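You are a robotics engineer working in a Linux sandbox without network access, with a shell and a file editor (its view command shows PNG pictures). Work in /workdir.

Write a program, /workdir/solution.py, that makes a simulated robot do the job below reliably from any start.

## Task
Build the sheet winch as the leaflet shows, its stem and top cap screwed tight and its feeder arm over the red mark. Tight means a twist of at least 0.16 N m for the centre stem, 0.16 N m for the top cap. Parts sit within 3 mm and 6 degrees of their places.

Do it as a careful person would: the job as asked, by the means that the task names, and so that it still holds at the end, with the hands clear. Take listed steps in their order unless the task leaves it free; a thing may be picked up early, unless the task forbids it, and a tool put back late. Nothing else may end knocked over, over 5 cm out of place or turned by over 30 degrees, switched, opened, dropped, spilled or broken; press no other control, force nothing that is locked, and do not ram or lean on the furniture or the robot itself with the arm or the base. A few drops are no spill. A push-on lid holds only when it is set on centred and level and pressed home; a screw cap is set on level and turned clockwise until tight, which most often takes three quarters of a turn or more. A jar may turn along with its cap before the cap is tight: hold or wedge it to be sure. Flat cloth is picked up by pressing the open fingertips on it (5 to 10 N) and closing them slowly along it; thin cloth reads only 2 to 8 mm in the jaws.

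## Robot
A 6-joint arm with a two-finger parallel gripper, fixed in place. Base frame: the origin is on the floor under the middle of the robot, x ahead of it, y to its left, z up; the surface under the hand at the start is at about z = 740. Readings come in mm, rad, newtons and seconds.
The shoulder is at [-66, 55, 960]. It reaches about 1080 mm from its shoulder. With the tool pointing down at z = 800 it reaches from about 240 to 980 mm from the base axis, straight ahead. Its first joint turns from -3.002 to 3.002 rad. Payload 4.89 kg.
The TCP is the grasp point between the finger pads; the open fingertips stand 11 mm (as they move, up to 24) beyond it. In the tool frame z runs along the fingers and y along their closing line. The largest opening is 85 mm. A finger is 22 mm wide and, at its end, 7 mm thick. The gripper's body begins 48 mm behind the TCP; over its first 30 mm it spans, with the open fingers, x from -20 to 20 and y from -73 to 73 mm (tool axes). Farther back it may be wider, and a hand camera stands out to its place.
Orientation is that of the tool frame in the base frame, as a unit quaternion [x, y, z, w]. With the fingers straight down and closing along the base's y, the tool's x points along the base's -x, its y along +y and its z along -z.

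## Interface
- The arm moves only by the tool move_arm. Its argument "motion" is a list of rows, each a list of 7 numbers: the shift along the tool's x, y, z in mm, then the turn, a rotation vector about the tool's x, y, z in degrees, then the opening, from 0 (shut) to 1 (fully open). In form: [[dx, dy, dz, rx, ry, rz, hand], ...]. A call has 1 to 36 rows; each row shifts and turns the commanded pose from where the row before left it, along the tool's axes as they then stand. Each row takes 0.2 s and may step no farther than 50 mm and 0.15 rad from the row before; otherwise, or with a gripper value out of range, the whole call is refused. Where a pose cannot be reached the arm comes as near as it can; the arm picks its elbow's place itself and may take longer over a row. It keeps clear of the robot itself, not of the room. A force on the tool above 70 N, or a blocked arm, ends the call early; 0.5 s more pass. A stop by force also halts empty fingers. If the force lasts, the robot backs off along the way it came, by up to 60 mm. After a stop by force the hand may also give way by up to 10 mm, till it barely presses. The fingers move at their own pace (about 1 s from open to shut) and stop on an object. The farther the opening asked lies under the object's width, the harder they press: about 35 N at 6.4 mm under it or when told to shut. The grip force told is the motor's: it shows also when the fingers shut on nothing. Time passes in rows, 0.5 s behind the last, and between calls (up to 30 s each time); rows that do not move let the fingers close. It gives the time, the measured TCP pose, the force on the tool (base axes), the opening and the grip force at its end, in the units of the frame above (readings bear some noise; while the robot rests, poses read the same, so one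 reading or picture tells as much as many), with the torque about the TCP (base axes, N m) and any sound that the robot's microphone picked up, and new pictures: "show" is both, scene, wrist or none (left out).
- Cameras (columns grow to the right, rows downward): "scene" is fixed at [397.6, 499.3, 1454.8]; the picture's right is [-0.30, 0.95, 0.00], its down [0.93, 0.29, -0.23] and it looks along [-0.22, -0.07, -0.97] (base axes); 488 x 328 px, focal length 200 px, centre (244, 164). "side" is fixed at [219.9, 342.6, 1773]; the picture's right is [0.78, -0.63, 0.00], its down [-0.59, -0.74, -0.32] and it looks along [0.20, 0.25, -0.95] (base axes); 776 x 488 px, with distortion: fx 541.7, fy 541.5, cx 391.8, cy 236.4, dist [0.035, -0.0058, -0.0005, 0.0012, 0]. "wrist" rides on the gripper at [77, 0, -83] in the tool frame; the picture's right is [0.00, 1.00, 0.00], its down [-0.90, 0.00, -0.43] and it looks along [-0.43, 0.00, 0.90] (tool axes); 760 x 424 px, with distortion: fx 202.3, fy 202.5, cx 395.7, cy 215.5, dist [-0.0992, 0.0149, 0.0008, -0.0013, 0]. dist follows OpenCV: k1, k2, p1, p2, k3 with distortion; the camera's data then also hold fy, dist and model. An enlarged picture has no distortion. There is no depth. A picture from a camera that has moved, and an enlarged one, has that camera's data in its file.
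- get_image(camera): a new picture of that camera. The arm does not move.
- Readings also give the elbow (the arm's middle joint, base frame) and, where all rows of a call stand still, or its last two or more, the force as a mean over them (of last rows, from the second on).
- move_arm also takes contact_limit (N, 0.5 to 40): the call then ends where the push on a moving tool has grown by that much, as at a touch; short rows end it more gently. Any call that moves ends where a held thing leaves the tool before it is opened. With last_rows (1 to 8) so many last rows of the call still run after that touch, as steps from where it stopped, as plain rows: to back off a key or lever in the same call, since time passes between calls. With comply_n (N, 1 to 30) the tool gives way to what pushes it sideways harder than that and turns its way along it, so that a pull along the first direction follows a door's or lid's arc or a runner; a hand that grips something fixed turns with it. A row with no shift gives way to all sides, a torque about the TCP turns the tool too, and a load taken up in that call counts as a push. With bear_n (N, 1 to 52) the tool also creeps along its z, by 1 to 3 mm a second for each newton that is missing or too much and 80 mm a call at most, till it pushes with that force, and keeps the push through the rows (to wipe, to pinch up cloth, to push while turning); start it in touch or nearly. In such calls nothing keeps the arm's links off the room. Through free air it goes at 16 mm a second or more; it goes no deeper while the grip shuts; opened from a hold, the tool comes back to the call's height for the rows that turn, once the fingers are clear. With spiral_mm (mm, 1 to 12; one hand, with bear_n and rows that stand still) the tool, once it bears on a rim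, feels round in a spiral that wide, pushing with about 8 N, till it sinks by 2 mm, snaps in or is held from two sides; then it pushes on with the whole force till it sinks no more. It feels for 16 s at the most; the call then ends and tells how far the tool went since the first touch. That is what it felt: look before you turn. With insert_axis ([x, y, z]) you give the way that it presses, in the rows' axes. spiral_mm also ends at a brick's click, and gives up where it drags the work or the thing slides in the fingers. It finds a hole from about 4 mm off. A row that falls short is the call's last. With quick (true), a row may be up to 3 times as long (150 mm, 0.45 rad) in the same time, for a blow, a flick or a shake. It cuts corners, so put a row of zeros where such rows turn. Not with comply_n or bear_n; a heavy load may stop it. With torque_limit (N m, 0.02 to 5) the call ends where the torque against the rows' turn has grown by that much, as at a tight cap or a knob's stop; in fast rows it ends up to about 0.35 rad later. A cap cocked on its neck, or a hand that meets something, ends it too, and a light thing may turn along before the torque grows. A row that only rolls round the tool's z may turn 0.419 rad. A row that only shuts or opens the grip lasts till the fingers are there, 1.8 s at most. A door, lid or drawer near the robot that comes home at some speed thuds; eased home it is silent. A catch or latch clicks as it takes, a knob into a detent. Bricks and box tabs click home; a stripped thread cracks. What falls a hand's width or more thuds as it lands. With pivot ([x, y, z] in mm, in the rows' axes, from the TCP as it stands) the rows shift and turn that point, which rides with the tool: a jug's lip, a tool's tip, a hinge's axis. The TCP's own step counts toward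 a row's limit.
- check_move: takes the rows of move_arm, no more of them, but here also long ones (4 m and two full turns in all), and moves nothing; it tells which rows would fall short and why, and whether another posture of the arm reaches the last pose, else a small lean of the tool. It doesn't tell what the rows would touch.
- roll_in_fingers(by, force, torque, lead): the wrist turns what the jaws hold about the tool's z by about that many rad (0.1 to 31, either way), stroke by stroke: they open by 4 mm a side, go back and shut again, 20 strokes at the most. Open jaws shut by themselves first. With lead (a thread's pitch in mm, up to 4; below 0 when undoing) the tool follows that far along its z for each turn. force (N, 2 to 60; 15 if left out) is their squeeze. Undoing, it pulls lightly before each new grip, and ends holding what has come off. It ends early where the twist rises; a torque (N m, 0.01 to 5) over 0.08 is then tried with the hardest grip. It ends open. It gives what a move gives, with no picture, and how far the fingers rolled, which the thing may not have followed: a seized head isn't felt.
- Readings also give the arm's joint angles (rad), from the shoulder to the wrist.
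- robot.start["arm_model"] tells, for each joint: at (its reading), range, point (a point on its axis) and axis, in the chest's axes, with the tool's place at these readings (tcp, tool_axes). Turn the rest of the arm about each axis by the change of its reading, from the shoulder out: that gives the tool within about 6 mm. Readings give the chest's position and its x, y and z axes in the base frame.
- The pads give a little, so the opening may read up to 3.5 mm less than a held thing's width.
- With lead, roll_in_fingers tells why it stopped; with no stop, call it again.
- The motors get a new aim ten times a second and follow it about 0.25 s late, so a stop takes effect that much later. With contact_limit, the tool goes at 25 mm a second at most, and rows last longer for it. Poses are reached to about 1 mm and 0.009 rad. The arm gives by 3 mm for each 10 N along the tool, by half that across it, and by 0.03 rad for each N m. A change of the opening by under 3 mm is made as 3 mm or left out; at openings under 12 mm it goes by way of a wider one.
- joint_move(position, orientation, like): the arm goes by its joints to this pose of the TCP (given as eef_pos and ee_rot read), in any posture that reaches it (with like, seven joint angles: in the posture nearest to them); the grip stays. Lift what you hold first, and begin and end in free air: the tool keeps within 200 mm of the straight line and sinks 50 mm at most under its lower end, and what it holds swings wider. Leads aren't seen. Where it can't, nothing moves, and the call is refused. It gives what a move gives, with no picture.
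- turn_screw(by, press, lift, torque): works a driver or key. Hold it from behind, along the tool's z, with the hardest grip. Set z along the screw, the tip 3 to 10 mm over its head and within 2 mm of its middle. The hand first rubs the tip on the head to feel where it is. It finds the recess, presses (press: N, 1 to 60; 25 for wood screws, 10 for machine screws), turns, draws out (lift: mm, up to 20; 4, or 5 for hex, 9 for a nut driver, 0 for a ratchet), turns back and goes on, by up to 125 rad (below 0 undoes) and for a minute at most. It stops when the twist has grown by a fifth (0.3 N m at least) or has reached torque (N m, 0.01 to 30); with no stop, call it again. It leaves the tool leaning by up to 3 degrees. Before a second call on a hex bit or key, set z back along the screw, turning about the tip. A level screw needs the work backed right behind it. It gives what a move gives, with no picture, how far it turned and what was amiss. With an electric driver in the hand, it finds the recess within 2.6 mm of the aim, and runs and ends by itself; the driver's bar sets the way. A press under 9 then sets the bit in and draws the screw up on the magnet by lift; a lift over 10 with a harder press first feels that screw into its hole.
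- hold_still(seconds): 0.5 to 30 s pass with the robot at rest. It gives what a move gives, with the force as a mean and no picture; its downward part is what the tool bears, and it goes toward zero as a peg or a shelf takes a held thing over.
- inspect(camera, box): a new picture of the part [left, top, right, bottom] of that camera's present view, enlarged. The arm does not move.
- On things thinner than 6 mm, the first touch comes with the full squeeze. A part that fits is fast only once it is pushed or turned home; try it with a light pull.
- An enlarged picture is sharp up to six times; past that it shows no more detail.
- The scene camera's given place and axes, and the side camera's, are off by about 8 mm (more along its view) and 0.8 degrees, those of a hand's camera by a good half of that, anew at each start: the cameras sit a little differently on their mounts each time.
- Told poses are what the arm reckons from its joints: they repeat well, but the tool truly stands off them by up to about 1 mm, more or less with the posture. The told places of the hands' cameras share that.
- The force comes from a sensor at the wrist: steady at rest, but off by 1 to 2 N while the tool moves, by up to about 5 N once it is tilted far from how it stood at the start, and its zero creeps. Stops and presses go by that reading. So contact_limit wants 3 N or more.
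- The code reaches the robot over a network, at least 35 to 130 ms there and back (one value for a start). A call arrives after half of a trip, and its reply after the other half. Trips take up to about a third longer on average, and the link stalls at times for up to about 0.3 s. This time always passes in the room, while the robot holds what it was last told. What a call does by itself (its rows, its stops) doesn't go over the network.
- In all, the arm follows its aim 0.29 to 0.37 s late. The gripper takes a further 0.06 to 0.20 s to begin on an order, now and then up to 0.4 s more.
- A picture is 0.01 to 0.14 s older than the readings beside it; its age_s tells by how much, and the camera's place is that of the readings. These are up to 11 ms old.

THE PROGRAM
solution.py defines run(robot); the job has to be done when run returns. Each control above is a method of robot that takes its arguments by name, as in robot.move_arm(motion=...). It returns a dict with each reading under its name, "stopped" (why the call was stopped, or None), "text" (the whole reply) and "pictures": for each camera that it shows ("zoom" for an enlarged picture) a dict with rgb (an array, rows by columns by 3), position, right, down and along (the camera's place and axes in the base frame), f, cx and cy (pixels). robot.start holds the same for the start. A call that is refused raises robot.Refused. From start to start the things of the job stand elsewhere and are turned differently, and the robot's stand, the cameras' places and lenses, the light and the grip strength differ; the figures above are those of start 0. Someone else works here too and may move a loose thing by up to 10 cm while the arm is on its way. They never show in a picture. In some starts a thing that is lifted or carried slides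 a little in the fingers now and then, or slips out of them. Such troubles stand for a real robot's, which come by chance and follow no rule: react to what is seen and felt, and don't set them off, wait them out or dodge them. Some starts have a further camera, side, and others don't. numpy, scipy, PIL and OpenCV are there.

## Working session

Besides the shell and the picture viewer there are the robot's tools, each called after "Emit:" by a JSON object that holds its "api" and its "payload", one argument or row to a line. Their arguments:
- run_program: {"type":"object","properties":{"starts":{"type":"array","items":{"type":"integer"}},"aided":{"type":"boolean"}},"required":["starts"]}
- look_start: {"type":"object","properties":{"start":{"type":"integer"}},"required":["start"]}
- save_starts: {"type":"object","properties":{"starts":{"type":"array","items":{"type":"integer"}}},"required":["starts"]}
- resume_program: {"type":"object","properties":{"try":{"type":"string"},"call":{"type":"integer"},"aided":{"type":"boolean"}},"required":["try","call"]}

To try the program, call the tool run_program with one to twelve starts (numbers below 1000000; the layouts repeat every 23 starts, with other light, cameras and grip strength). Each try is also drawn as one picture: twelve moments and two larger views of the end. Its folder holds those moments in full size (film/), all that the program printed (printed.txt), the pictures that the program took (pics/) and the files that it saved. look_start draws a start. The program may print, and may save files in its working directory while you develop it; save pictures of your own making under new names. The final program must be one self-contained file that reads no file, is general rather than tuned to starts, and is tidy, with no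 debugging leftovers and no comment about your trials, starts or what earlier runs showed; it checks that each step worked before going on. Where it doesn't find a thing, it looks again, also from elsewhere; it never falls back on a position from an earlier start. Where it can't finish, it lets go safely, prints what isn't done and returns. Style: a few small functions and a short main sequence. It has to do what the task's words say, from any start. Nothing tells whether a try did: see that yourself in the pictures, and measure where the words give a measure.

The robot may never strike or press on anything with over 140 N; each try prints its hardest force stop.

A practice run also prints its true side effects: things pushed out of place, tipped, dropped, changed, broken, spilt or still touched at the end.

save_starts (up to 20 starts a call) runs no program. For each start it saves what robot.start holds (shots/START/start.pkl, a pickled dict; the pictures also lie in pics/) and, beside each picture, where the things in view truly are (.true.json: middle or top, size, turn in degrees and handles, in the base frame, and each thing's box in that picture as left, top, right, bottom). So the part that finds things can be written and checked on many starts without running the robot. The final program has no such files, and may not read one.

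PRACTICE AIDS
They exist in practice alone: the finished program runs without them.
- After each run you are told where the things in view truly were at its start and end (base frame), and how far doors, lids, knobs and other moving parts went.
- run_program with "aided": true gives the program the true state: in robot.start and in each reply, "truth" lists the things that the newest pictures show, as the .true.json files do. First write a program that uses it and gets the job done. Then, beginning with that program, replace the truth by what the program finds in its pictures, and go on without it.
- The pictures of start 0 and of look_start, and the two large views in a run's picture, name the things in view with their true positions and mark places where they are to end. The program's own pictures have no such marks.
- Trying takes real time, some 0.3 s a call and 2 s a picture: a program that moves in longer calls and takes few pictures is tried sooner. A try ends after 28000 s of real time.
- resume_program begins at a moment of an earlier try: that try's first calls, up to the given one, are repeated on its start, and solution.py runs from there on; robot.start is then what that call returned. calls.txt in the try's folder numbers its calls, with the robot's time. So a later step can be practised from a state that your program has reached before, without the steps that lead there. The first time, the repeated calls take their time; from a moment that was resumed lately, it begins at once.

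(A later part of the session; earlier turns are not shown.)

```bash
cd /workdir && cat src/f_plan.py src/g_look.py
```

```text
# ---------------------------------------------------------------- planning

LEANS = (0, 10, 20, 30, 38, 45, 49, 53, 57, 61, 65, 78, 90, 105, 120, 135)
STEEPEST = 60


def balls(tools, opening):
    """Balls that fill the hand and the forearm at these tool poses: middles and radii, 18 for the pads first."""
    side, tip = opening / 2, tip_depth(opening)
    finger = [(x, side + 3.6, tip - back, 3.6) for x in (-7.5, 0, 7.5) for back in (3.6, 10, 17)]
    finger += [(sign * x, side + out, tip - back, radius) for sign in (1, -1)
               for x, out, back, radius in ((6, 6, 28, 6.5), (11, 9, 43, 8), (6, 24, 51, 9))]
    finger += [(0, side / 2 + 43, tip - 68, 14), (0, 58, -78, 16), (0, 25, -68, 21)]
    hand = np.array([(x, sign * y, z, radius) for x, y, z, radius in finger for sign in (1, -1)]
                    + [(0, 0, -68, 21), (0, 0, -105, 42), (0, 0, -145, 45), (0, 0, -190, 48), (0, 0, -242, 62),
                       (77, 0, -88, 24), (55, 0, -105, 18)])
    wrist, link, across = linkage(tools)
    end = wrist - 100 * link - 134 * across
    inward = unit([60, 0, 960] - end)
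    bend = np.arccos(np.clip(stretch(tools) / 817, 0, 1))[..., None]
    forearm = np.cos(bend) * inward + np.sin(bend) * unit(UP - inward[..., 2:] * inward)
    arm = np.stack([end + 134 * across, end + 67 * across, end, end + 90 * forearm, end + 180 * forearm], -2)
    return np.concatenate([carry(tools, hand[:, :3]), arm], -2), np.r_[hand[:, 3], 58, 50, 58, 48, 48]


def room(tools, opening, cloud):
    """For each tool pose: the gap between the pads and the cloud, and that of the rest to the cloud or the table."""
    middles, radii = balls(tools, opening)
    tree = cKDTree(cloud, balanced_tree=False)
    gaps = np.stack([tree.query(middles[..., k, :], distance_upper_bound=radius + 20)[0] - radius
                     for k, radius in enumerate(radii)], -1).clip(max=20)
    return gaps[..., :18].min(-1), np.minimum(gaps, middles[..., 2] - radii - TABLE)[..., 18:].min(-1)


def lowest(tools, opening):
    """The height of the hand's lowest point at these tool poses."""
    middles, radii = balls(tools, opening)
    return (middles[..., 2] - radii).min(-1)


def lifted(tools, heights):
    return np.array([raised(tools, height) for height in heights])


def slant(grasp):
    """The angle in degrees between the tool and a held part's axis: zero from above, 180 from below."""
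    return np.degrees(np.arctan2(grasp[..., 2, 0], -grasp[..., 2, 2]))


def pinches(kind):
    """Tool poses that pinch a part from its top's side, in the part's frame, and how good they are."""
    spins = np.array([pose(turn=np.radians(angle) * UP) for angle in range(0, 360, 5 if kind.keyed else 10)])
    tools, merits = [], []
    for lean in sorted({sign * lean for lean in LEANS for sign in (1, -1) if lean <= 90 or kind.height > 100}):
        offset, depth = np.clip(lean / 3, -7, 7), 8 * (abs(lean) > 70)
        pinch = pose(turn=[0, np.radians(180 + lean), 0]) @ pose([offset, 0, depth - tip_depth(kind.width)])
        for slide in (0, 12, 24, -10) if kind is STEM else (0, 2, 4, -3, -6):
            height = kind.grip + slide + (11 - abs(offset)) * abs(np.sin(np.radians(lean)))
            tools.extend(spins @ raised(pinch, height))
            merits.extend([-10 * (lean > 40) - 6 * abs(slide) / np.sqrt(kind.height)] * len(spins))
    return np.array(tools), np.array(merits)


def grasp_options(kind, frame):
    """Tool poses that pinch a part with the pads level and clear of the table, and how good they are."""
    (tools, merits), tip = pinches(kind), tip_depth(kind.width)
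    ends = [frame, frame @ kind.flip] if kind.height < 100 else [frame]
    tools, merits = np.concatenate([end @ tools for end in ends]), np.tile(merits, len(ends))
    corners = np.array([(x, y * (kind.width / 2 + 3), tip) for x in (-11, 11) for y in (-1, 1)])
    tools[:, 2, 3] += np.maximum(TABLE + 0.8 - carry(tools, corners)[..., 2].min(1), 0)
    x, _, z = carry(np.linalg.inv(tools) @ frame, np.arange(*kind.waist, 0.5)[:, None] * UP).T
    touch = 0.5 * ((abs(x) < 10.5) & (z < tip - 0.2) & (z > tip - 36)).sum(0)
    leaning = np.maximum(abs(slant(tools)), abs(slant(kind.grasp(frame, tools))))
    good = (touch >= 2.5) & (tools[:, 2, 2] < -0.4) & (abs(tools[:, 2, 1]) < 0.25) & reachable(lifted(tools, (0, 45))).all(0)
    return tools[good], (merits - 0.4 * leaning + np.minimum(touch, 8) - 20 * abs(tools[:, 2, 1]))[good]


def ranked_grasps(cloud, kind, frame):
    """The grasps of a part that leave room for the hand, best first, as (tool pose, opening)."""
    (tools, merits), ranked = grasp_options(kind, frame), []
    cloud = cloud[apart(cloud, frame[:3, 3]) < 500]
    for margin in (14, 7) if len(tools) else ():
        opening = min(kind.width + margin, 85)
        pads, rest = room(lifted(tools, (0, 4, 30, 70, 120)), opening, cloud)
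        fits = (pads.min(0) > 0) & (rest.min(0) > 3) & (np.minimum(*room(tools, opening, carry(frame, kind.cloud))) > 0.5)
        worth = merits + 0.5 * margin + 3 * np.minimum(pads[1:].min(0), 7) + 0.6 * rest.min(0) - abs(roll(tools))
        ranked += [(worth[k], tools[k], opening) for k in np.flatnonzero(fits)]
    return [grasp[1:] for grasp in sorted(ranked, key=lambda grasp: -grasp[0])]


def plan_seating(cloud, part, grasp, present_roll):
    """How a held part is best turned on its seat, and how far above it the hand has to let go; or None."""
    kind, lifts = part.kind, np.arange(0, part.entry + 20, 3)
    frames = np.array([part.seat @ pose(turn=np.radians(angle) * UP) for angle in range(0, 360, 360 if kind.keyed else 15)])
    frames = frames[reachable(lifted(frames @ grasp, (0, part.entry + 20))).all(0)]
    if not len(frames) or abs(slant(grasp)) > STEEPEST:
        return None
    pads, rest = room(lifted(frames @ grasp, lifts), min(kind.width + 8, 85), cloud)
    free = np.minimum.accumulate(((pads > -0.5) & (rest > 3))[::-1])[::-1]
    stops, each, rolls = np.minimum((~free).sum(0), len(lifts) - 3), np.arange(len(frames)), roll(frames @ grasp)
    worth = (2 * np.minimum(pads[stops + 2, each], 8) + 0.3 * rest[stops, each] - lifts[stops]
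             - abs(rolls - present_roll) - 5 * (abs(rolls) > 2.6))
    choice = worth.argmax()
    return (frames[choice], lifts[stops[choice]]) if lifts[stops[choice]] < part.entry - 9 else None


def seating_grasp(cloud, part, frame, grasps):
    """The best of these grasps from which the part can go on its seat; or None."""
    grasps = [grasp for grasp in grasps if abs(slant(part.kind.grasp(frame, grasp[0]))) < STEEPEST]
    for tool, opening in grasps[:40]:
        if plan_seating(cloud, part, part.kind.grasp(frame, tool), roll(tool)):
            return tool, opening
    return None


def plan_laying(bench, cloud, part, grasp, tilt):
    """A free place where a held part can be put down at this tilt, and taken again; or None."""
    kind, lean = part.kind, slant(grasp) - np.copysign(tilt, slant(grasp))
    if abs(lean) > STEEPEST:
        return None
    lying = pose(turn=[0, np.radians(180 + lean), 0]) @ np.linalg.inv(grasp)
    lying = pose([*-kind.middle(lying)[:2], TABLE - carry(lying, kind.cloud)[:, 2].min()]) @ lying
    spots = np.array([spot for spot in grid(bench.base[:3, 3] * [1, 1, 0], 320, 25).reshape(-1, 3) if bench.on_table(spot, 90)])
    gaps = cKDTree(cloud[:, :2]).query(spots[:, :2])[0]
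    spots = spots[np.argsort(abs(np.hypot(*spots.T[:2]) - 600) / 10 - np.minimum(gaps, kind.reach + 60))[:20]]
    places = np.array([pose(spot, np.radians(angle) * UP) @ lying for spot in spots for angle in range(0, 360, 30)])
    tools, opening = places @ grasp, min(kind.width + 8, 85)
    fits = (reachable(lifted(tools, (0, 45))).all(0) & (abs(roll(tools)) < 2.6) & (lowest(tools, opening) > TABLE)
            & (np.minimum(*room(tools, opening, cloud)) > 5))
    for place in places[fits][:24]:
        if not 80 < tilt < 120 or seating_grasp(cloud, part, place, ranked_grasps(cloud, kind, place)):
            return place
    return None


def plan_grasp(bench, part):
    """The best grasp from which a part can go on its seat, or else be put down in a better way; or None."""
    kind, frame, cloud = part.kind, part.frame, np.concatenate([bench.cloud(but=part), part.bumps])
    grasps = ranked_grasps(cloud, kind, frame)
    direct = seating_grasp(cloud, part, frame, grasps)
    for tilt in kind.lays() if direct is None else ():
        near = [grasp for grasp in grasps if abs(abs(slant(kind.grasp(frame, grasp[0]))) - tilt) < STEEPEST - 6]
        for tool, opening in near[:12]:
            if plan_laying(bench, cloud, part, kind.grasp(frame, tool), tilt) is not None:
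                return tool, opening
    return direct


# ---------------------------------------------------------------- getting about and looking

CLEAR_HEIGHT = 920.0
SURVEY_HEIGHT = 1060.0


def travel(arm, bench, goal):
    """Goes up, across and down to the goal: above all the parts, but with a load no higher than need be."""
    held = carry(np.linalg.inv(arm.load.grasp), arm.load.kind.cloud[::3]) if arm.load else np.zeros((1, 3))
    cloud = bench.cloud()
    tree = cKDTree(cloud)

    def above(tool, floor):
        low = min(lowest(tool, arm.opening), carry(tool, held)[:, 2].min())
        return at_height(tool, tool[2, 3] + max(floor - low, 0))

    for floor in np.arange(TABLE + 55 if arm.load else CLEAR_HEIGHT, CLEAR_HEIGHT + 101, 25):
        first, last = above(arm.aim, floor), above(raised(goal, 20 * bool(arm.load)), floor)
        tools = np.array([first] + path(first, last, 15))
        points = carry(tools, held)
        gaps = *room(tools, arm.opening, cloud), tree.query(points, distance_upper_bound=30)[0], points[..., 2] - TABLE - 20
        if min(gap.min() for gap in gaps) > 16:
            break
    arm.go(first, first, last, last, goal)


def find_disc(view, half, cell):
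    """The middle of the base's brass disc in a picture; or None."""
    rim, daylight = circle(DISC.radius, TABLE + 22), np.array([185, 180, 170], np.float32)
    pattern = pieces_of(rim), np.ones(len(rim) - 1), circle(45, TABLE + 22)
    for shift, _ in match(view, [pattern], lambda rgb: is_colour("brass", daylight, rgb), half, cell):
        return shift + (TABLE + 22) * UP
    return None


def find_base(arm):
    """Looks about for the base. Gives its rough pose, with the red mark toward -y."""
    arm.go(at_height(arm.aim, max(arm.aim[2, 3], SURVEY_HEIGHT)))
    start = arm.aim[:3, 3]
    for swing in (0, -0.6, 0.6, -1.2, 1.2):
        spot = carry(pose(turn=swing * UP), start[None])[0]
        arm.go(tool_pose(spot, -UP, 0))
        middle = find_disc(arm.look(spot * [1.25, 1.25, 0] + TABLE * UP, 500), 500, 2)
        if middle is None:
            continue
        arm.go(tool_pose([*middle[:2], SURVEY_HEIGHT], -UP, 0))
        view = arm.look(middle, 120)
        middle = find_disc(view, 120, 1)
        if middle is not None:
            angles = np.radians(np.arange(360))
            colours = view.colours(middle - 15 * UP + heading(angles)[:, None] * np.c_[[62, 66, 70]]).mean(1) + 1
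            redness = np.log(colours[:, 0] / colours[:, 1])
            marked = redness > np.median(redness) + 0.35
            if marked.sum() > 3:
                return pose(middle, (np.arctan2(*heading(angles[marked]).sum(0)[1::-1]) + np.pi / 2) * UP)
    raise Trouble("the winch's base was not found")


def calibrate(arm, base):
    """Views the base from several sides, and works out how the camera sits and where the base truly is."""
    views, marks = [], circle(45, 0)[::8]
    for aside, height, angle in ((-150, 1000, 0), (150, 1000, 0), (0, 980, 2.1), (0, 830, 2.1), (0, 830, 0),
                                 (0, 830, -2.1), (0, 980, -2.1), (0, 980, 0)):
        arm.go(tool_pose([*carry(base, np.array([[aside, 0, 0]]))[0, :2], height], -UP, angle))
        view = arm.look(base[:3, 3], 70)
        middle = find_disc(view, 90, 1)
        if middle is not None:
            views.append((view, pose(middle - base[:3, 3]) @ base))
    if len(views) < 5:
        raise Trouble("the winch's base could not be measured")

    def base_at(state):
        return pose([*state[6:8], base[2, 3]], state[8] * UP)

    def misfit(state):
        arm.mount[:] = state[:6]
        errors = [view.project(carry(base_at(state), marks)) - pixels for (view, _), pixels in zip(views, seen)]
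        return np.r_[np.ravel(errors), state[:6] / [5, 5, 5, 0.01, 0.01, 0.01]]

    state = np.r_[arm.mount, base[:2, 3], np.arctan2(base[1, 0], base[0, 0])]
    for _ in range(2):
        seen = [view.project(carry(refine(DISC, frame, [view], [2, 2, 8, 0, 0, 0.05], (3, 2, 2, 1, 1, 0.5, 0.5))[0], marks))
                for view, frame in views]
        state = least_squares(misfit, state, x_scale="jac", loss="soft_l1").x
        arm.mount[:] = state[:6]
        views = [(view, base_at(state)) for view, _ in views]
    plate = [view.colours(carry(frame, circle(70, -15))[None])[0] for view, frame in views]
    return Bench(base_at(state), np.median(np.concatenate(plate), 0))


def survey(arm, bench, shift=(0, 0, 0)):
    """Pictures of the whole bench from above."""
    views = []
    for along in (475, 285, 95, -95, -285, -475):
        spot, near, far = carry(bench.base, np.array([[along - 77, 20, 0], [along, -130, -15], [along, 170, -15]]) + shift)
        travel(arm, bench, facing([*spot[:2], SURVEY_HEIGHT], bench.base[:3, 0]))
        views += [arm.look(near, 175), arm.look(far, 175)]
    return views


def lookouts(bench, point):
    """Two tool poses from which the camera sees a point from above and from aside."""
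    options, cloud = [], bench.cloud()
    for angle in (0, 0.75, -0.75, 1.5, -1.5, 2.3, -2.3):
        above = tool_pose([*point[:2], CLEAR_HEIGHT + 30], -UP, angle)
        tools = np.array([above @ pose([aside, 0, 0]) for aside in (-77, 50)])
        excess = max(stretch(tools).max() - FULL_STRETCH, 300 - stretch(tools).min(), 0)
        options.append((min(room(tools, 85, cloud)[1].min(), 15) - excess - abs(angle), tools))
    return [tool_pose(tool[:3, 3], -UP, roll(tool)) for tool in best(options)[1]]


def seek(arm, bench, part, places):
    """Looks closely at places, each with a pose that is expected there or None, till it finds the part."""
    for place, expected in places:
        middle, views = place + 8 * UP if expected is None else part.kind.middle(expected), []
        for tool in lookouts(bench, middle):
            travel(arm, bench, tool)
            views.append(arm.look(middle, part.kind.reach + 40))
        score, frame = bench.identify(part.kind, views, place, expected)
        if score > 0.3:
            part.frame = frame
            return


def seek_missing(arm, bench, views):
    for part in bench.missing():
        seek(arm, bench, part, bench.strays(part.kind, views)[:3])


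def take_stock(arm, bench):
    """Finds the fixed things and the parts; the small pins last, where nothing else explains the pictures."""
    views = survey(arm, bench)
    bench.map_fixed_things(views)
    bench.search([part for part in bench.parts if part.kind is not PIN], views)
    bench.search(bench.missing(), views)
    seek_missing(arm, bench, views)


def places(arm, bench, part, expected, view):
    """Where to look for a part, the likeliest places first."""
    kind, seat = part.kind, part.seat
    if expected is not None:
        yield np.r_[kind.middle(expected)[:2], carry(expected, kind.cloud)[:, 2].min()], expected
    yield from bench.strays(kind, [view])[:4]
    yield seat[:3, 3], seat
    yield from bench.strays(kind, survey(arm, bench))[:6]
    for spot in carry(bench.base, np.array([(x, y, -15) for x in (-45, 45) for y in (-45, 45)])):
        yield spot, None
    for lift in np.arange(part.entry, 20, -30):
        yield seat[:3, 3] + (lift - 15) * UP, None
    for shift in ((95, 70, 0), (-50, -90, 0)):
        yield from bench.strays(kind, survey(arm, bench, shift))[:6]


def locate(arm, bench, part):
    """Finds a part and its neighbours afresh. One that was lost is sought under the hand first."""
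    expected = part.frame
    middle = np.r_[arm.tool[:2, 3] if expected is None else part.kind.middle(expected)[:2], TABLE + 8]
    travel(arm, bench, lookouts(bench, middle)[0])
    view, arm.opening, part.frame = arm.look(middle, 140), 85, None
    bench.refresh(view)
    seek(arm, bench, part, places(arm, bench, part, expected, view))
    if part.frame is None:
        raise Trouble(f"the {part.kind.name} was not found")
    seek_missing(arm, bench, [view])
```

```bash
cd /workdir && cat src/h_work.py; cat dev/mk.sh dev/dbg.py dev/e10.py
```

```text
# ---------------------------------------------------------------- handling the parts

SQUEEZE = 12.0
TWIST = {STEM: 0.28, CAP: 0.22}
THREAD = 7.5
ROUNDS = 16


class Load:
    """A held part: its kind, and the tool's pose in its frame."""

    def __init__(self, kind, grasp):
        self.kind, self.grasp = kind, grasp


def close_on(arm, kind, tool):
    """Lowers the open fingers gently to the tool pose and shuts them. Tells whether they hold the part."""
    opening = arm.opening
    arm.settle(raised(tool, 40), 20 * UP)
    if arm.feel(-40 * UP, step=5):
        if arm.tool[2, 3] > tool[2, 3] + 4:
            return False
        arm.go(raised(arm.aim, 2))
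    arm.grip(kind.width - SQUEEZE)
    if abs(arm.width - kind.width) < 3.5:
        return True
    arm.grip(opening)
    return False


def pick(arm, bench, part, tool, opening):
    """Takes a part with the planned grasp and lifts it."""
    kind, frame, arm.opening = part.kind, part.frame, opening
    travel(arm, bench, raised(tool, 40))
    view = arm.look(kind.spots(frame).mean(0), (kind.radius if frame[2, 2] > 0.7 else kind.reach) + 25)
    view.cover(bench.solids(but=part))
    score, seen = bench.score(kind, frame, [view])
    if score < 0.1 or np.linalg.norm(kind.middle(seen) - kind.middle(frame)) > 6:
        raise Trouble(f"the {kind.name} is not where it was")
    shift = pose(((seen - frame) @ np.linalg.inv(frame) @ tool)[:3, 3] * [1, 1, 0])
    if not close_on(arm, kind, shift @ tool):
        part.bumps = np.concatenate([part.bumps, balls(arm.tool, opening)[0][:18]])
        raise Trouble(f"the fingers did not get hold of the {kind.name}")
    arm.load, part.frame = Load(kind, kind.grasp(shift @ frame, arm.tool)), None
    arm.go(raised(arm.aim, 35), step=12)


def regard(arm):
    """Measures in a picture how the held part sits in the fingers."""
    kind = arm.load.kind
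    if not arm.holds():
        raise Trouble(f"the {kind.name} slipped out of the fingers")
    frame, pinch = arm.tool @ np.linalg.inv(arm.load.grasp), arm.tool @ pose((tip_depth(kind.width) - 4) * UP)
    view = arm.look(kind.middle(frame), max(kind.radius, kind.height / 2) + 15)
    starts = [pose(-slide * UP) @ pinch @ pose(turn=[0, pitch, 0]) @ np.linalg.inv(pinch) @ frame
              for slide in (0, 4, 8) for pitch in (0, -0.08, 0.08, -0.2, 0.2)]
    fits = [refine(kind, start, [view], [2, 0.3, 2, 0.005, 0.05, 0.1 * kind.keyed], axes=arm.tool[:3, :3]) for start in starts]
    frame, share = max(fits, key=lambda fit: fit[1] + 0.02 * (fit is fits[0]))
    if share > 0.2:
        arm.load.grasp = np.linalg.inv(frame) @ arm.tool


def release(arm, part, frame):
    """Lets go of the held part, which is then expected at this pose."""
    if not arm.holds():
        raise Trouble(f"the {part.kind.name} slipped out of the fingers")
    arm.grip(part.kind.width + 8)
    arm.load, part.frame = None, frame


def lay_down(arm, bench, part):
    """Puts the held part down on a free place, as nearly upright as the hand can."""
    regard(arm)
    kind, grasp, cloud = part.kind, arm.load.grasp, bench.cloud()
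    for tilt in kind.lays():
        place = plan_laying(bench, cloud, part, grasp, tilt)
        if place is not None:
            travel(arm, bench, raised(place @ grasp, 25))
            arm.feel(-40 * UP, force=4)
            return release(arm, part, place)
    raise Trouble(f"there is no free place to put the {kind.name} down")


def set_on(arm, bench, part):
    """Lowers the held part onto its seat, as far as the hand can follow it, and lets go."""
    kind, entry, cloud = part.kind, part.entry, bench.cloud()
    plan = plan_seating(cloud, part, arm.load.grasp, roll(arm.aim))
    for aside in [np.zeros(3)] * 2 + list(1.3 * heading(np.radians([0, 120, 240, 60, 180, 300]))):
        if plan:
            travel(arm, bench, raised(plan[0] @ arm.load.grasp, entry + 15))
            regard(arm)
            plan = plan_seating(cloud, part, arm.load.grasp, roll(arm.aim))
        if not plan:
            raise Trouble(f"the {kind.name} has to be taken another way")
        tool, lift = pose(aside) @ plan[0] @ arm.load.grasp, plan[1]
        if np.linalg.norm(step_between(arm.aim, tool)[1]) > 0.15:
            travel(arm, bench, raised(tool, entry + 15))
        arm.settle(raised(tool, entry), np.linalg.inv(arm.load.grasp)[:3, 3])
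        arm.feel((lift - entry - 2 * (lift == 0)) * UP, force=6, step=3)
        if not arm.holds() or arm.tool[2, 3] < tool[2, 3] + lift + (THREAD if kind in TWIST else 2.5):
            return release(arm, part, part.seat)
        arm.go(raised(tool, entry + 15), step=15)
    raise Trouble(f"the {kind.name} would not go on")


def screw(arm, bench, part):
    """Takes a threaded part from above and turns it tight."""
    kind = part.kind
    tool = tool_pose(part.seat[:3, 3] + ((100 if kind is STEM else 9) + tip_depth(kind.width)) * UP, -UP, 0)
    arm.opening = kind.width + 14
    travel(arm, bench, raised(tool, 45))
    arm.settle(raised(tool, 40), 20 * UP)
    if arm.feel(-40 * UP, step=5):
        raise Trouble(f"the fingers met the {kind.name}")
    for _ in range(4):
        stopped = arm.read(arm.robot.roll_in_fingers(by=20, force=20, torque=TWIST[kind], lead=1.5)) or ""
        arm.aim, arm.opening = arm.tool, min(arm.width, 85)
        if "torque asked" in stopped:
            part.tight, part.frame = True, part.seat
            return
    raise Trouble(f"the {kind.name} did not turn tight")


def free_hand(arm, bench, part):
    if arm.load and arm.holds():
        lay_down(arm, bench, part)
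    arm.load = None


def advance(arm, bench, part):
    """Looks where a part is, and does what is due next."""
    free_hand(arm, bench, part)
    locate(arm, bench, part)
    threaded = part.kind in TWIST
    if part.is_seated(3) and (part.tight or not threaded):
        part.fitted, part.frame = True, part.seat
    elif threaded and (part.tight or part.is_seated(THREAD + 1)):
        screw(arm, bench, part)
    else:
        plan = plan_grasp(bench, part)
        if plan is None:
            raise Trouble(f"the hand can't get at the {part.kind.name}")
        pick(arm, bench, part, *plan)
        set_on(arm, bench, part)


def fit(arm, bench, part):
    """Works on a part till it is seen to be fitted."""
    for _ in range(ROUNDS):
        try:
            advance(arm, bench, part)
        except (Trouble, arm.robot.Refused) as trouble:
            print(f"Trying again: {trouble}.")
        if part.fitted:
            return
    free_hand(arm, bench, part)
    raise Trouble(f"the {part.kind.name} could not be fitted")


def run(robot):
    arm, done = Arm(robot), 0
    try:
        bench = calibrate(arm, find_base(arm))
        take_stock(arm, bench)
        for part in bench.parts:
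            fit(arm, bench, part)
            done += 1
        print("The winch is built.")
    except (Trouble, robot.Refused) as trouble:
        print(f"Stopped: {trouble}. Not fitted: {', '.join(kind.name for kind, *_ in STEPS[done:])}.")
    arm.follow(path(arm.aim, at_height(arm.aim, SURVEY_HEIGHT)))
cd /workdir; cat src/[a-y]_*.py dev/dbg.py $@ > solution.py; python -m py_compile solution.py && wc -l solution.py


# ======== debug harness
import time, pickle, functools, traceback
np.set_printoptions(suppress=True,precision=1,linewidth=220)
class DBG: t=0; truth={}; log=[]; tag=''; n=0; t0=time.time(); pics=0; bench=None; limit=1500
def say(*a):
    with open('log.txt','a') as f: print(f'[{DBG.t:5.0f} {time.time()-DBG.t0:5.0f}]',*a,file=f)
TN={'gear':'winch gear','bearing':'roller bearing','red spacer':'bearing spacer','drum':'ribbed drum'}
def tr(kind,F):
    m=carry(F,np.array([[10.3,0,-7]]))[0] if kind is FEEDER else kind.middle(F)
    L=[t for t in DBG.truth.get('last',[]) if t['name']==TN.get(kind.name,kind.name)]
    if not L: return 'no-truth'
    t=min(L,key=lambda t:np.linalg.norm(m-t['centre'])); return f"true-est {np.array(t['centre'])-m} tilt {t['tilt']} yaw {t['yaw']} z {t['foot_top_z']}"
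def tilt(F): return round(float(np.degrees(np.arccos(np.clip(F[2,2],-1,1)))))
_read=Arm.read
def _r(self,reply):
    DBG.t=reply['time']; DBG.reply=reply; s=_read(self,reply)
    snd=[l for l in reply['text'].split('\n') if 'sound' in l or 'heard' in l]
    if s or snd: say('    stop:',(s or '').replace('the force on the tool changed by as much as was asked; the commanded pose now lies on the row\'s line, as far along as the tool got','touch')[:120],'F',self.force,'z',round(self.tool[2,3],1),'w',self.width,snd or '')
    return s
Arm.read=_r
_vi=View.__init__
def _i(self,picture,*a):
    _vi(self,picture,*a); self.pic={k:(cv2.imencode('.jpg',v[...,::-1],[1,96])[1] if k=='rgb' else v) for k,v in picture.items()}
View.__init__=_i
_look=Arm.look
def _l(self,point,span):
    if time.time()-DBG.t0>DBG.limit: raise SystemError('out of time')
    v=_look(self,point,span); DBG.log.append(dict(tag=DBG.tag,t=DBG.t,pic=v.pic,tool=v.tool,target=np.array(point),mount=self.mount.copy(),truth=DBG.truth.get('last'),state=[(p.frame,p.fitted) for p in DBG.bench.parts] if DBG.bench else None)); DBG.view=v; return v
Arm.look=_l
class Spy:
    def __init__(s,r): s.r=r; s.start=r.start; s.Refused=r.Refused
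    def __getattr__(s,k):
        f=getattr(s.r,k)
        def g(**a):
            o=f(**a)
            if k=='inspect': DBG.truth['last']=o.get('truth') or []
            if k=='roll_in_fingers': say('    roll:',o['text'][o['text'].find('fingers rolled'):].replace('\n',' | ')[:200])
            return o
        return g
def wrap(name,after=None):
    f=globals()[name]
    def g(*a,**k):
        old=DBG.tag; DBG.tag=name
        try: r=f(*a,**k)
        finally: DBG.tag=old
        if after: after(r,*a,**k)
        return r
    globals()[name]=g
def lean(G): return round(float(slant(G)),1)
def note(kind,F): DBG.log[-1].setdefault('items',[]).append((kind.name,F))
wrap('find_base',lambda r,arm:say('base',r[:3,3]))
def _c(b,arm,base): DBG.bench=b; DBG.log[-1]['bench']=(b.base,b.white); say('calibrated',b.base[:3,3],round(np.degrees(np.arctan2(b.base[1,0],b.base[0,0])),2),arm.mount[:3],np.degrees(arm.mount[3:]).round(2).tolist())
wrap('calibrate',_c)
def _s(r,arm,b):
    DBG.log[-1]['fixed']=(b.outline,b.leaflet,b.blocks); say('stock missing',[p.kind.name for p in b.missing()],'leaflet',b.leaflet is not None)
wrap('take_stock',_s)
wrap('survey',lambda *a:say('  survey'))
wrap('seek'); wrap('locate'); wrap('screw')
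_id=Bench.identify
def _ident(self,kind,views,place,expected):
    t=time.time(); s,F=_id(self,kind,views,place,expected); DBG.log[-1]['ident']=(kind.name,place,expected,s,F)
    if F is not None: note(kind,F); DBG.log[-2]['items']=[(kind.name,F)]
    say(f'  ident {kind.name} {"exp" if expected is not None else "any"} {place.round()} {s:.2f}',*([f'tilt {tilt(F)}',tr(kind,F)] if F is not None else []),f'({time.time()-t:.0f}s)'); return s,F
Bench.identify=_ident
_rfr=Bench.refresh
def _refresh(self,view):
    old=[p.frame for p in self.parts]; _rfr(self,view)
    for p,F in zip(self.parts,old):
        if F is not None and (p.frame is None or np.linalg.norm(p.frame[:3,3]-F[:3,3])>10): say('  refresh:',p.kind.name,'gone' if p.frame is None else 'moved',tr(p.kind,F if p.frame is None else p.frame))
Bench.refresh=_refresh
_fit=fit
def fit(arm,b,part): say(f'== {b.parts.index(part)} {part.kind.name}'); _fit(arm,b,part)
wrap('pick',lambda r,arm,b,p,tool,op:(say('  picked slant',lean(arm.load.grasp),'tool',lean(tool),'open',op,'w',arm.width,'roll',round(float(roll(tool)),2),'grasp',arm.load.grasp[:3,3],'score %.2f'%DBG.score[0],tr(p.kind,DBG.score[1])),note(p.kind,DBG.score[1])))
_sc=Bench.score
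def _score(self,*a): DBG.score=_sc(self,*a); return DBG.score
Bench.score=_score
_rf=refine
def refine(*a,**k): r=_rf(*a,**k); DBG.shares.append(r[1]); return r
DBG.shares=[]
_regard=regard
def regard(arm):
    G0=arm.load.grasp; k=arm.load.kind; DBG.tag='regard'; _regard(arm); G=arm.load.grasp; DBG.log[-1]['grasp']=(k.name,G0)
    F=arm.tool@np.linalg.inv(G); note(k,F); d=np.linalg.inv(G)[:3,3]-np.linalg.inv(G0)[:3,3]
    say('  in hand: moved',d,'slant',lean(G),'share %.2f/%.2f'%(DBG.shares[-15],max(DBG.shares[-15:])),tr(k,F))
wrap('release',lambda r,arm,p,F:say('  released z',round(arm.tool[2,3],1),'tilt',tilt(F),'F',arm.force))
_T=Trouble.__init__
def _ti(self,m): _T(self,m); say('!! TROUBLE',m)
Trouble.__init__=_ti
wrap('lay_down',lambda r,*a:say('  laid down'))
_run=run
def run(robot):
    DBG.t0=time.time()
    try: _run(Spy(robot))
    except BaseException: say(traceback.format_exc()); print(traceback.format_exc()[-300:])
    n=sum(p.fitted for p in DBG.bench.parts); print('end',n); say('end',n); pickle.dump(DBG.log,open('log.pkl','wb'))
print=lambda *a,_p=print,**k: _p(*a,**k) if k or not str(a[0]).startswith('Trying') else None

# ---- forced drops: each part is let go once on its way, with this chance
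DROP=dict(chance=1.0,done=set(),rng=None)
_set_on=set_on
def set_on(arm,bench,part):
    if DROP['rng'] is None: DROP['rng']=np.random.default_rng(int(bench.base[0,3]*100)+int(time.time()))
    rng=DROP['rng']; k=bench.parts.index(part)
    plan=plan_seating(bench.cloud(),part,arm.load.grasp,roll(arm.aim))
    if k in DROP['done'] or not plan or rng.random()>DROP['chance']: return _set_on(arm,bench,part)
    DROP['done'].add(k); go=arm.go; goals=[]
    arm.go=lambda *g,**kw: goals.extend(g)
    travel(arm,bench,raised(plan[0]@arm.load.grasp,part.entry+15)); del arm.go
    tools=[t for a,b in zip([arm.aim]+goals,goals) for t in path(a,b)]
    steps=[step_between(a,b) for a,b in zip([arm.aim]+tools,tools)][:36]
    n=int(rng.integers(1,len(steps)+1))
    rows=[[*s.tolist(),*np.degrees(t).tolist(),(arm.opening if i<n-2 else min(part.kind.width+12,85))/85] for i,(s,t) in enumerate(steps[:n])]
    arm.read(arm.robot.move_arm(motion=rows)); arm.aim=arm.tool; arm.grip(min(part.kind.width+12,85))
    say('  FORCED DROP at',part.kind.middle(arm.tool@np.linalg.inv(arm.load.grasp)),f'{n}/{len(steps)}')
    raise Trouble('dropped')
```

```bash
cd /workdir && cut -c1-200 runs/017_start0/log.txt | head -150; cat dev/off.py dev/show.py
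```

```text
[    7    11] base [372.5 669.3 762. ]
[   31    47] calibrated [375.  672.7 762. ] -45.08 [-3.9 -0.6  4.8] [-0.69, 0.49, -0.07]
[   50    81]   survey
[   50   140] stock missing [] leaflet True
[   50   140] == 0 gear pin
[   89   180]   ident gear pin exp [352. 536. 740.] 1.29 tilt 0 true-est [-0.2 -1.3 -0.5] tilt 0 yaw 144.0 z [740.0, 769.0] (0s)
[  105   207]   picked slant -0.3 tool 0.4 open 26 w 12.1 roll -0.02 grasp [-0.4  0.1 39.1] score 0.87 true-est [-0.3 -1.4 -0.6] tilt 0 yaw 144.0 z [740.0, 769.0]
[  107   210]   FORCED DROP at [352.1 535.4 810. ] 1/14
[  107   210] !! TROUBLE dropped
[  115   225]   ident gear pin any [353. 537. 740.] 0.98 tilt 0 true-est [-0.2 -0.6 -0.5] tilt 0 yaw 157.0 z [740.0, 769.0] (1s)
[  131   251]   picked slant 0.5 tool -0.0 open 26 w 12.1 roll -0.01 grasp [ 0.5  0.5 38.4] score 0.87 true-est [-0.4 -1.  -0.5] tilt 0 yaw 157.0 z [740.0, 769.0]
[  135   262]   in hand: moved [-0.3  0.1 -1.2] slant 0.7 share 0.85/0.85 true-est [-0.4 -0.3 -1.2] tilt 0 yaw -128.0 z [781.0, 810.0]
[  145   280]     stop: stopped in row 6: touch F [-0.5  0.2  0.8] z 790.4 w 12.1 
[  146   282]   released z 790.4 tilt 0 F [-0.5  0.4  0.3]
[  157   298]   ident gear pin exp [396. 652. 752.] 1.37 tilt 0 true-est [-0.5 -1.1 -2.8] tilt 0 yaw -113.0 z [752.0, 781.0] (0s)
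[  157   298] == 1 gear pin
[  165   312]   ident gear pin exp [431. 894. 740.] 1.23 tilt 0 true-est [-0.5 -1.3 -0.5] tilt 0 yaw -103.0 z [740.0, 769.0] (0s)
[  184   338]   picked slant -19.6 tool -19.8 open 26 w 12.1 roll 0.0 grasp [-0.5 -1.7 40.5] score 0.86 true-est [-1.  -1.5 -0.5] tilt 0 yaw -103.0 z [740.0, 769.0]
[  187   342]   FORCED DROP at [403.6 819.7 812. ] 6/15
[  187   342] !! TROUBLE dropped
[  192   348]   refresh: gear gone true-est [-0.3 -1.9 -0. ] tilt 0 yaw -45.0 z [740.0, 754.0]
[  198   361]   ident gear pin any [431. 857. 740.] 0.69 tilt 90 true-est [-0.6 -1.9 -0. ] tilt 90 yaw -120.0 z [738.0, 754.0] (4s)
[  218   387]   picked slant -45.1 tool 45.0 open 26 w 12.1 roll 1.23 grasp [  2.7 -20.9  36.6] score 0.57 true-est [-0.5 -1.5 -0.2] tilt 90 yaw -120.0 z [738.0, 754.0]
[  222   399]   in hand: moved [ 0.2  0.3 -0.8] slant -45.8 share 0.65/0.65 true-est [ 0.5 -0.2 -0.3] tilt 4 yaw -65.0 z [781.0, 811.0]
[  227   408]   released z 788.3 tilt 0 F [-0.4 -0.3  1. ]
[  237   424]   ident gear pin exp [354. 694. 752.] 1.30 tilt 0 true-est [-0.4 -1.2 -2. ] tilt 0 yaw -66.0 z [752.0, 781.0] (0s)
[  243   435]   ident gear any [324. 779. 740.] 0.92 tilt 0 true-est [ 0.  -1.3  0. ] tilt 0 yaw -45.0 z [740.0, 754.0] (1s)
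[  243   435] == 2 gear
[  251   446]   ident gear exp [322. 777. 740.] 1.21 tilt 0 true-est [ 0.  -1.3 -0. ] tilt 0 yaw -45.0 z [740.0, 754.0] (0s)
[  272   474]   picked slant 0.3 tool -0.0 open 42.5 w 28.1 roll -0.64 grasp [-0.4  0.1 27.5] score 0.78 true-est [-0.3 -1.6 -0. ] tilt 0 yaw -45.0 z [740.0, 754.0]
[  275   478]   FORCED DROP at [358.8 715.1 815.5] 4/8
[  275   478] !! TROUBLE dropped
[  284   493]   ident gear any [316. 776. 740.] 0.87 tilt 0 true-est [ 0.5 -1.  -0.1] tilt 180 yaw 139.0 z [740.0, 754.0] (1s)
[  303   517]   picked slant 0.0 tool 0.0 open 42.5 w 28.4 roll -0.3 grasp [ 0.3 -0.  26.6] score 0.69 true-est [ 0.1 -1.1 -0.1] tilt 180 yaw 139.0 z [740.0, 754.0]
[  306   523]   in hand: moved [ 0.1 -0.1 -1.2] slant -0.1 share 0.74/0.74 true-est [-0.3 -0.4 -1.3] tilt 180 yaw 169.0 z [800.0, 814.0]
[  313   534]     stop: stopped in row 9: touch F [0.  0.4 0.5] z 788.9 w 28.4 
[  314   536]   released z 788.9 tilt 0 F [-0.1  0.3  0.2]
[  324   548]   ident gear exp [396. 652. 762.] 1.16 tilt 0 true-est [ 0.1 -0.9 -1.3] tilt 180 yaw 169.0 z [762.0, 776.0] (0s)
[  324   548] == 3 gear
[  331   559]   ident gear exp [230. 558. 740.] 0.82 tilt 0 true-est [-0.2 -0.8 -0. ] tilt 0 yaw -134.0 z [740.0, 754.0] (0s)
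[  345   578]   picked slant 0.2 tool 0.1 open 42.5 w 28.1 roll 0.01 grasp [-0.1  0.  26.7] score 0.80 true-est [-0.3 -1.4 -0. ] tilt 0 yaw -134.0 z [740.0, 754.0]
[  347   581]   FORCED DROP at [230.1 558.4 802.2] 1/10
[  347   581] !! TROUBLE dropped
[  355   598]   ident gear any [238. 556. 740.] 0.44 tilt 0 true-est [ 0.3 -0.8  0. ] tilt 0 yaw -127.0 z [740.0, 754.0] (5s)
[  376   621]   picked slant 0.1 tool -0.0 open 42.5 w 28.4 roll 0.01 grasp [-0.2  0.2 26.4] score 0.79 true-est [ 0.1 -1.3 -0.1] tilt 0 yaw -127.0 z [740.0, 754.0]
[  379   628]   in hand: moved [ 0.2  0.2 -1.3] slant 0.1 share 0.74/0.75 true-est [-0.6 -0.8 -1. ] tilt 0 yaw -82.0 z [800.0, 814.0]
[  387   641]     stop: stopped in row 9: touch F [-0.2  0.1  0.3] z 788.4 w 28.4 
[  389   643]   released z 788.6 tilt 0 F [-0.1  0.1  0. ]
[  398   657]   ident gear exp [354. 694. 762.] 1.03 tilt 1 true-est [-0.4 -1.2 -1.5] tilt 0 yaw -82.0 z [762.0, 776.0] (0s)
[  398   657] == 4 centre stem
[  405   670]   ident centre stem exp [246. 813. 740.] 1.16 tilt 96 true-est [-0.4 -1.   0.3] tilt 96 yaw 145.0 z [721.0, 799.0] (0s)
[  424   691]   picked slant -49.1 tool 47.2 open 40.4 w 26.9 roll -2.72 grasp [-13.9  -0.1  76. ] score 0.93 true-est [-1.  -1.2  0.2] tilt 96 yaw 145.0 z [721.0, 799.0]
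[  430   703]   FORCED DROP at [375.  672.7 881. ] 20/22
[  430   703] !! TROUBLE dropped
[  441   735]   ident centre stem exp [375. 673. 762.] 0.14 tilt 0 true-est [126.8 110.6 -73.4] tilt 97 yaw 40.0 z [721.0, 798.0] (16s)
[  475   773]   survey
[  484   786]   ident centre stem any [527. 767. 740.] 0.84 tilt 96 true-est [ 0.6 -0.9  0.4] tilt 97 yaw 40.0 z [721.0, 798.0] (2s)
[  502   809]   picked slant -49.2 tool 47.3 open 40.4 w 26.9 roll 1.48 grasp [-13.8   0.4  76.5] score 0.80 true-est [ 0.1 -0.8  0.5] tilt 97 yaw 40.0 z [721.0, 798.0]
[  507   819]   in hand: moved [ 0.2  0.6 -0.8] slant -48.6 share 0.60/0.63 true-est [ 0.5 -1.5 -0.9] tilt 0 yaw 94.0 z [798.0, 925.0]
[  511   824]     stop: stopped in row 8: touch F [-0.3  0.5 -2.1] z 843.1 w 26.9 
[  513   826]   released z 843.4 tilt 0 F [0.1 0.5 0.6]
[  522   841]   ident centre stem exp [375. 673. 762.] 0.92 tilt 0 true-est [ 0.1 -0.4 -0.1] tilt 0 yaw 94.0 z [767.0, 893.0] (0s)
[  528   931]     roll: fingers rolled: 18.326 | strokes: 7
[  595   957]     roll: fingers rolled: 0.314 | strokes: 2 | stopped: the twist at the wrist rose to the torque asked for
[  618   957]     stop: the twist at the wrist rose to the torque asked for F [-0.1  0.3  0.4] z 883.1 w 41.7 
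[  625   968]   ident centre stem exp [375. 673. 762.] 0.92 tilt 0 true-est [ 0.3 -0.1 -1. ] tilt 0 yaw 94.0 z [762.0, 888.0] (0s)
[  625   968] == 5 main shaft
[  634   981]   ident main shaft exp [267. 923. 744.] 1.06 tilt 0 true-est [-0.4 -1.4 -1.6] tilt 0 yaw -36.0 z [744.0, 871.0] (0s)
[  652  1004]   picked slant -20.1 tool -20.1 open 36.8 w 21.9 roll 0.02 grasp [ -0.9  -1.7 143.2] score 0.80 true-est [-0.5 -1.4 -1.5] tilt 0 yaw -36.0 z [744.0, 871.0]
[  655  1008]   FORCED DROP at [267.  922.7 858.5] 1/11
[  655  1008] !! TROUBLE dropped
[  664  1035]   ident main shaft any [282. 969. 740.] 0.61 tilt 1 true-est [-0.3 -1.  -3.2] tilt 0 yaw -28.0 z [744.0, 871.0] (15s)
[  694  1076]   picked slant -19.9 tool -21.0 open 36.8 w 22.4 roll 0.04 grasp [ -0.4  -1.9 143.9] score 0.81 true-est [-0.5 -0.7 -1.7] tilt 0 yaw -28.0 z [744.0, 871.0]
[  697  1085]   in hand: moved [ 9.6 -0.1  0.3] slant -24.7 share 0.58/0.66 true-est [1.4 1.3 0.9] tilt 1 yaw -40.0 z [905.0, 1033.0]
[  702  1094]     stop: stopped in row 5: touch F [-0.9  0.1 -0.8] z 1034.3 w 22.4 
[  705  1102]   in hand: moved [-6.2 -0.3  1.2] slant -21.3 share 0.72/0.82 true-est [-0.6 -1.5  0.1] tilt 3 yaw -40.0 z [908.0, 1036.0]
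[  716  1122]     stop: stopped in row 4: touch F [ 0.3  0.  -0.8] z 920.6 w 22.4 
[  718  1124]   released z 920.5 tilt 0 F [-0.9  0.3  1.2]
[  725  1137]   ident main shaft exp [375. 673. 775.] 1.37 tilt 0 true-est [-0.1 -0.1 -1.9] tilt 0 yaw -40.0 z [774.0, 901.0] (0s)
[  725  1137] == 6 drum washer
[  733  1150]   ident drum washer exp [243. 729. 754.] 1.23 tilt 0 true-est [-0.1 -0.8 -1.4] tilt 0 yaw -36.0 z [754.0, 758.0] (0s)
[  748  1172] !! TROUBLE the fingers did not get hold of the drum washer
[  755  1186]   ident drum washer exp [243. 730. 755.] 1.23 tilt 0 true-est [-0.2 -0.9 -1.3] tilt 0 yaw -36.0 z [754.0, 758.0] (0s)
[  772  1208] !! TROUBLE the fingers did not get hold of the drum washer
[  781  1224]   ident drum washer exp [246. 729. 755.] 1.04 tilt 1 true-est [ 0.2 -1.1 -1.9] tilt 0 yaw -34.0 z [754.0, 758.0] (0s)
[  793  1242] !! TROUBLE the fingers did not get hold of the drum washer
[  802  1258]   ident drum washer exp [246. 727. 756.] 0.94 tilt 0 true-est [ 0.3 -0.2 -1.6] tilt 0 yaw -36.0 z [754.0, 758.0] (1s)
[  819  1283] !! TROUBLE the fingers did not get hold of the drum washer
[  828  1302]   ident drum washer exp [252. 732. 756.] 0.73 tilt 26 true-est [-0.6 -0.7 -0.3] tilt 26 yaw -35.0 z [740.0, 764.0] (5s)
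[  843  1321]   picked slant -0.0 tool 26.4 open 61 w 46.8 roll 0.23 grasp [ 0.3  0.  21.8] score 0.83 true-est [-0.2 -1.  -0.1] tilt 26 yaw -35.0 z [740.0, 764.0]
[  846  1327]     stop:  F [-0.1  0.2  0.1] z 962.5 w 58.8 ['heard: thud']
[  847  1328]   FORCED DROP at [374.7 672.7 942.7] 9/10
[  847  1328] !! TROUBLE dropped
[  855  1344]   ident drum washer any [291. 720. 740.] 0.77 tilt 0 true-est [ 0.2 -0.8 -0.7] tilt 0 yaw -47.0 z [748.0, 752.0] (0s)
[  873  1369]   picked slant 0.1 tool -0.0 open 61 w 46.8 roll 1.59 grasp [ 0.6 -0.5 22.2] score 0.74 true-est [-0.1 -0.9 -0.5] tilt 0 yaw -47.0 z [748.0, 752.0]
[  876  1379]   in hand: moved [-0.4  0.4  0.3] slant 0.8 share 0.75/0.77 true-est [-0.6 -0.7 -0.1] tilt 0 yaw -47.0 z [920.0, 924.0]
[  885  1393]   released z 858.0 tilt 0 F [-0.2  0.3  0.1]
[  894  1407]   ident drum washer exp [375. 673. 788.] 1.01 tilt 0 true-est [ 0.3 -1.  -2. ] tilt 0 yaw -49.0 z [788.0, 792.0] (0s)
[  894  1407] == 7 bearing
[  902  1422]   ident bearing exp [179. 838. 740.] 1.16 tilt 1 true-est [ 0.5 -1.1 -0.4] tilt 0 yaw -171.0 z [740.0, 760.0] (0s)
[  917  1444]   picked slant -0.1 tool 1.0 open 51.7 w 37.2 roll -0.08 grasp [-0.2  0.  28.8] score 0.67 true-est [ 0.3 -1.5 -0.2] tilt 0 yaw -171.0 z [740.0, 760.0]
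[  919  1448]     stop:  F [-0.3  0.   0.3] z 949.5 w 50.3 ['heard: thud']
[  920  1449]   FORCED DROP at [347.6 696.7 930.5] 8/11
[  920  1449] !! TROUBLE dropped
[  928  1462]   ident bearing any [299. 739. 740.] 0.76 tilt 0 true-est [-0.4 -1.1  0. ] tilt 0 yaw -174.0 z [740.0, 760.0] (1s)
[  947  1493]   picked slant -0.3 tool -0.0 open 51.7 w 37.6 roll 1.78 grasp [ 0.3 -0.  28.3] score 0.80 true-est [-0.5 -1.3 -0.2] tilt 0 yaw -174.0 z [740.0, 760.0]
[  950  1500] Traceback (most recent call last):
  File "solution.py", line 1397, in run
    try: _run(Spy(robot))
         ~~~~^^^^^^^^^^^^
  File "solution.py", line 1297, in run
    fit(arm, bench, part)
    ~~~^^^^^^^^^^^^^^^^^^
  File "solution.py", line 1376, in fit
    def fit(arm,b,part): say(f'== {b.parts.index(part)} {part.kind.name}'); _fit(arm,b,part)
                                                                            ~~~~^^^^^^^^^^^^
  File "solution.py", line 1282, in fit
    advance(arm, bench, part)
    ~~~~~~~^^^^^^^^^^^^^^^^^^
  File "solution.py", line 1275, in advance
    set_on(arm, bench, part)
    ~~~~~~^^^^^^^^^^^^^^^^^^
  File "solution.py", line 1409, in set_on
    if k in DROP['done'] or not plan or rng.random()>DROP['chance']: return _set_on(arm,bench,part)
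                                                                            ~~~~~~~^^^^^^^^^^^^^^^^
  File "solution.py", line 1222, in set_on
    regard(arm)
    ~~~~~~^^^^^
  File "solution.py", line 1386, in regard
    G0=arm.load.grasp; k=arm.load.kind; DBG.tag='regard'; _regard(arm); G=arm.load.grasp; DBG.log[-1]['grasp']=(k.name,G0)
                                                          ~~~~~~~^^^^^
  File "solution.py", line 1185, in regard
    view = arm.look(kind.middle(frame), max(kind.radius, kind.height / 2) + 15)
  File "solution.py", line 1331, in _l
    if time.time()-DBG.t0>DBG.limit: raise SystemError('out of time')
                                     ^^^^^^^^^^^^^^^^^^^^^^^^^^^^^^^^
SystemError: out of time

[  950  1500] end 7
import sys, glob, pickle, json, time
for f in sorted(glob.glob('/workdir/src/[a-y]_*.py')): exec(compile(open(f).read(), f, 'exec'))
np.set_printoptions(suppress=True,precision=2,linewidth=220)
from PIL import Image
def overlay(view, items, crop=None, scale=1):
    im=np.clip(view.rgb,0,255).astype(np.uint8).copy()
    im=cv2.resize(im,None,fx=scale,fy=scale,interpolation=cv2.INTER_CUBIC)
    for shape,frame in items:
        for e in view.project(carry(frame,shape.edges(frame,view.eye)[0]).mean(1)):
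            cv2.circle(im,tuple(np.int32(((e+.5)*scale-.5)*16)),10,(0,255,0),-1,cv2.LINE_AA,4)
    if crop is not None:
        c=((view.project(np.array([crop[0]]))[0]+.5)*scale).astype(int); r=int(crop[1]*scale*view.focal/np.linalg.norm(view.eye-crop[0]))
        im=cv2.getRectSubPix(im,(2*r,2*r),tuple(map(float,c))); im=cv2.resize(im,(crop[2],crop[2]),interpolation=cv2.INTER_AREA)
    return im
def sheet(ims,cols,name='/tmp/m1.png'):
    h=max(i.shape[0] for i in ims); w=max(i.shape[1] for i in ims); rows=-(-len(ims)//cols)
    out=np.zeros((rows*h,cols*w,3),np.uint8)
    for k,i in enumerate(ims): out[k//cols*h:k//cols*h+i.shape[0],k%cols*w:k%cols*w+i.shape[1]]=i
    Image.fromarray(out).save(name)
def label(im,t):
    im=np.ascontiguousarray(im); cv2.putText(im,t,(3,14),0,.45,(0,0,0),3); cv2.putText(im,t,(3,14),0,.45,(255,255,0),1); return im
def truths(n):
    T={}
    for f in glob.glob(f'/workdir/shots/{n}/pics/*.true.json'):
        for t in json.load(open(f))['things']: T[(t['name'],tuple(t['centre']))]=t
    return list(T.values())
def mkview(pic,tool,mount):
    p=dict(pic); p['rgb']=cv2.imdecode(p['rgb'],1); return View(p,mount,tool)
def load(n,tags=None):
    L=pickle.load(open(f'/workdir/data/s{n}.pkl','rb')); D={}; mount=np.zeros(6)
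    try: mount[:]=pickle.load(open(f'/workdir/data/cal{n}.pkl','rb'))[1]
    except Exception: pass
    for tag,pic,tool,extra in L:
        if pic is None: D[tag]=extra
        elif tags is None or tag in tags:
            v=mkview(pic,tool,mount); v.extra=extra; v.target=carry(D['frame'],np.array([[*extra,-15.]]))[0] if tag=='survey' else np.array(extra['centre'],float) if tag=='part' else D['frame'][:3,3] if 'frame' in D else None; D.setdefault(tag,[]).append(v)
    D['mount']=mount
    return D

NAME={'gear pin':PIN,'winch gear':GEAR,'centre stem':STEM,'main shaft':SHAFT,'drum washer':WASHER,'roller bearing':BEARING,'bearing spacer':SPACER,'ribbed drum':DRUM,'lower jaw':LOWER_JAW,'stripper ring':STRIPPER,'upper jaw':UPPER_JAW,'feeder arm':FEEDER,'top cap':CAP}
def tmid(kind,F): return carry(F,np.array([[10.3,0,-7]]))[0] if kind is FEEDER else kind.middle(F)
def bench_of(n):
    D=load(n,['survey','cal']); B=pickle.load(open(f'/workdir/data/cal{n}.pkl','rb'))[0]
    white=np.median(np.concatenate([v.colours(carry(B,circle(70,-15))[None])[0] for v in D['cal'][:3]]),0)
    return Bench(B,white),D
BY={k.name:k for k in NAME.values()}
def runlog(name):
    L=pickle.load(open(glob.glob(f'/workdir/runs/{name}/log.pkl')[0],'rb'))
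    return L
def vw(e):
    p=dict(e['pic']); p['rgb']=cv2.imdecode(p['rgb'],1)[...,::-1]; return View(p,e['mount'],e['tool'],e['target'])
def runbench(L):
    B,w=[e['bench'] for e in L if 'bench' in e][0]; return Bench(B,w)
def bench_at(L,i):
    b=runbench(L); b.outline,b.leaflet,b.blocks=[e['fixed'] for e in L if 'fixed' in e][0]
    for p,(F,f) in zip(b.parts,L[i]['state']): p.frame,p.fitted=F,f
    return b
# show.py run t0 t1 [tag] [cols] [scale]
exec(open('dev/off.py').read())
L=runlog(sys.argv[1]); t0,t1=map(float,sys.argv[2:4]); tag=sys.argv[4] if len(sys.argv)>4 else ''
cols=int(sys.argv[5]) if len(sys.argv)>5 else 2; sc=float(sys.argv[6]) if len(sys.argv)>6 else 1
ims=[label(cv2.resize(overlay(vw(e),[(BY[k],F) for k,F in e.get('items',[])]),None,fx=sc,fy=sc,interpolation=cv2.INTER_AREA),f"{i} {e['tag']} {e['t']:.0f}") for i,e in enumerate(L) if t0<=e['t']<=t1 and tag in e['tag']]
sheet(ims,cols); print(len(ims))
```

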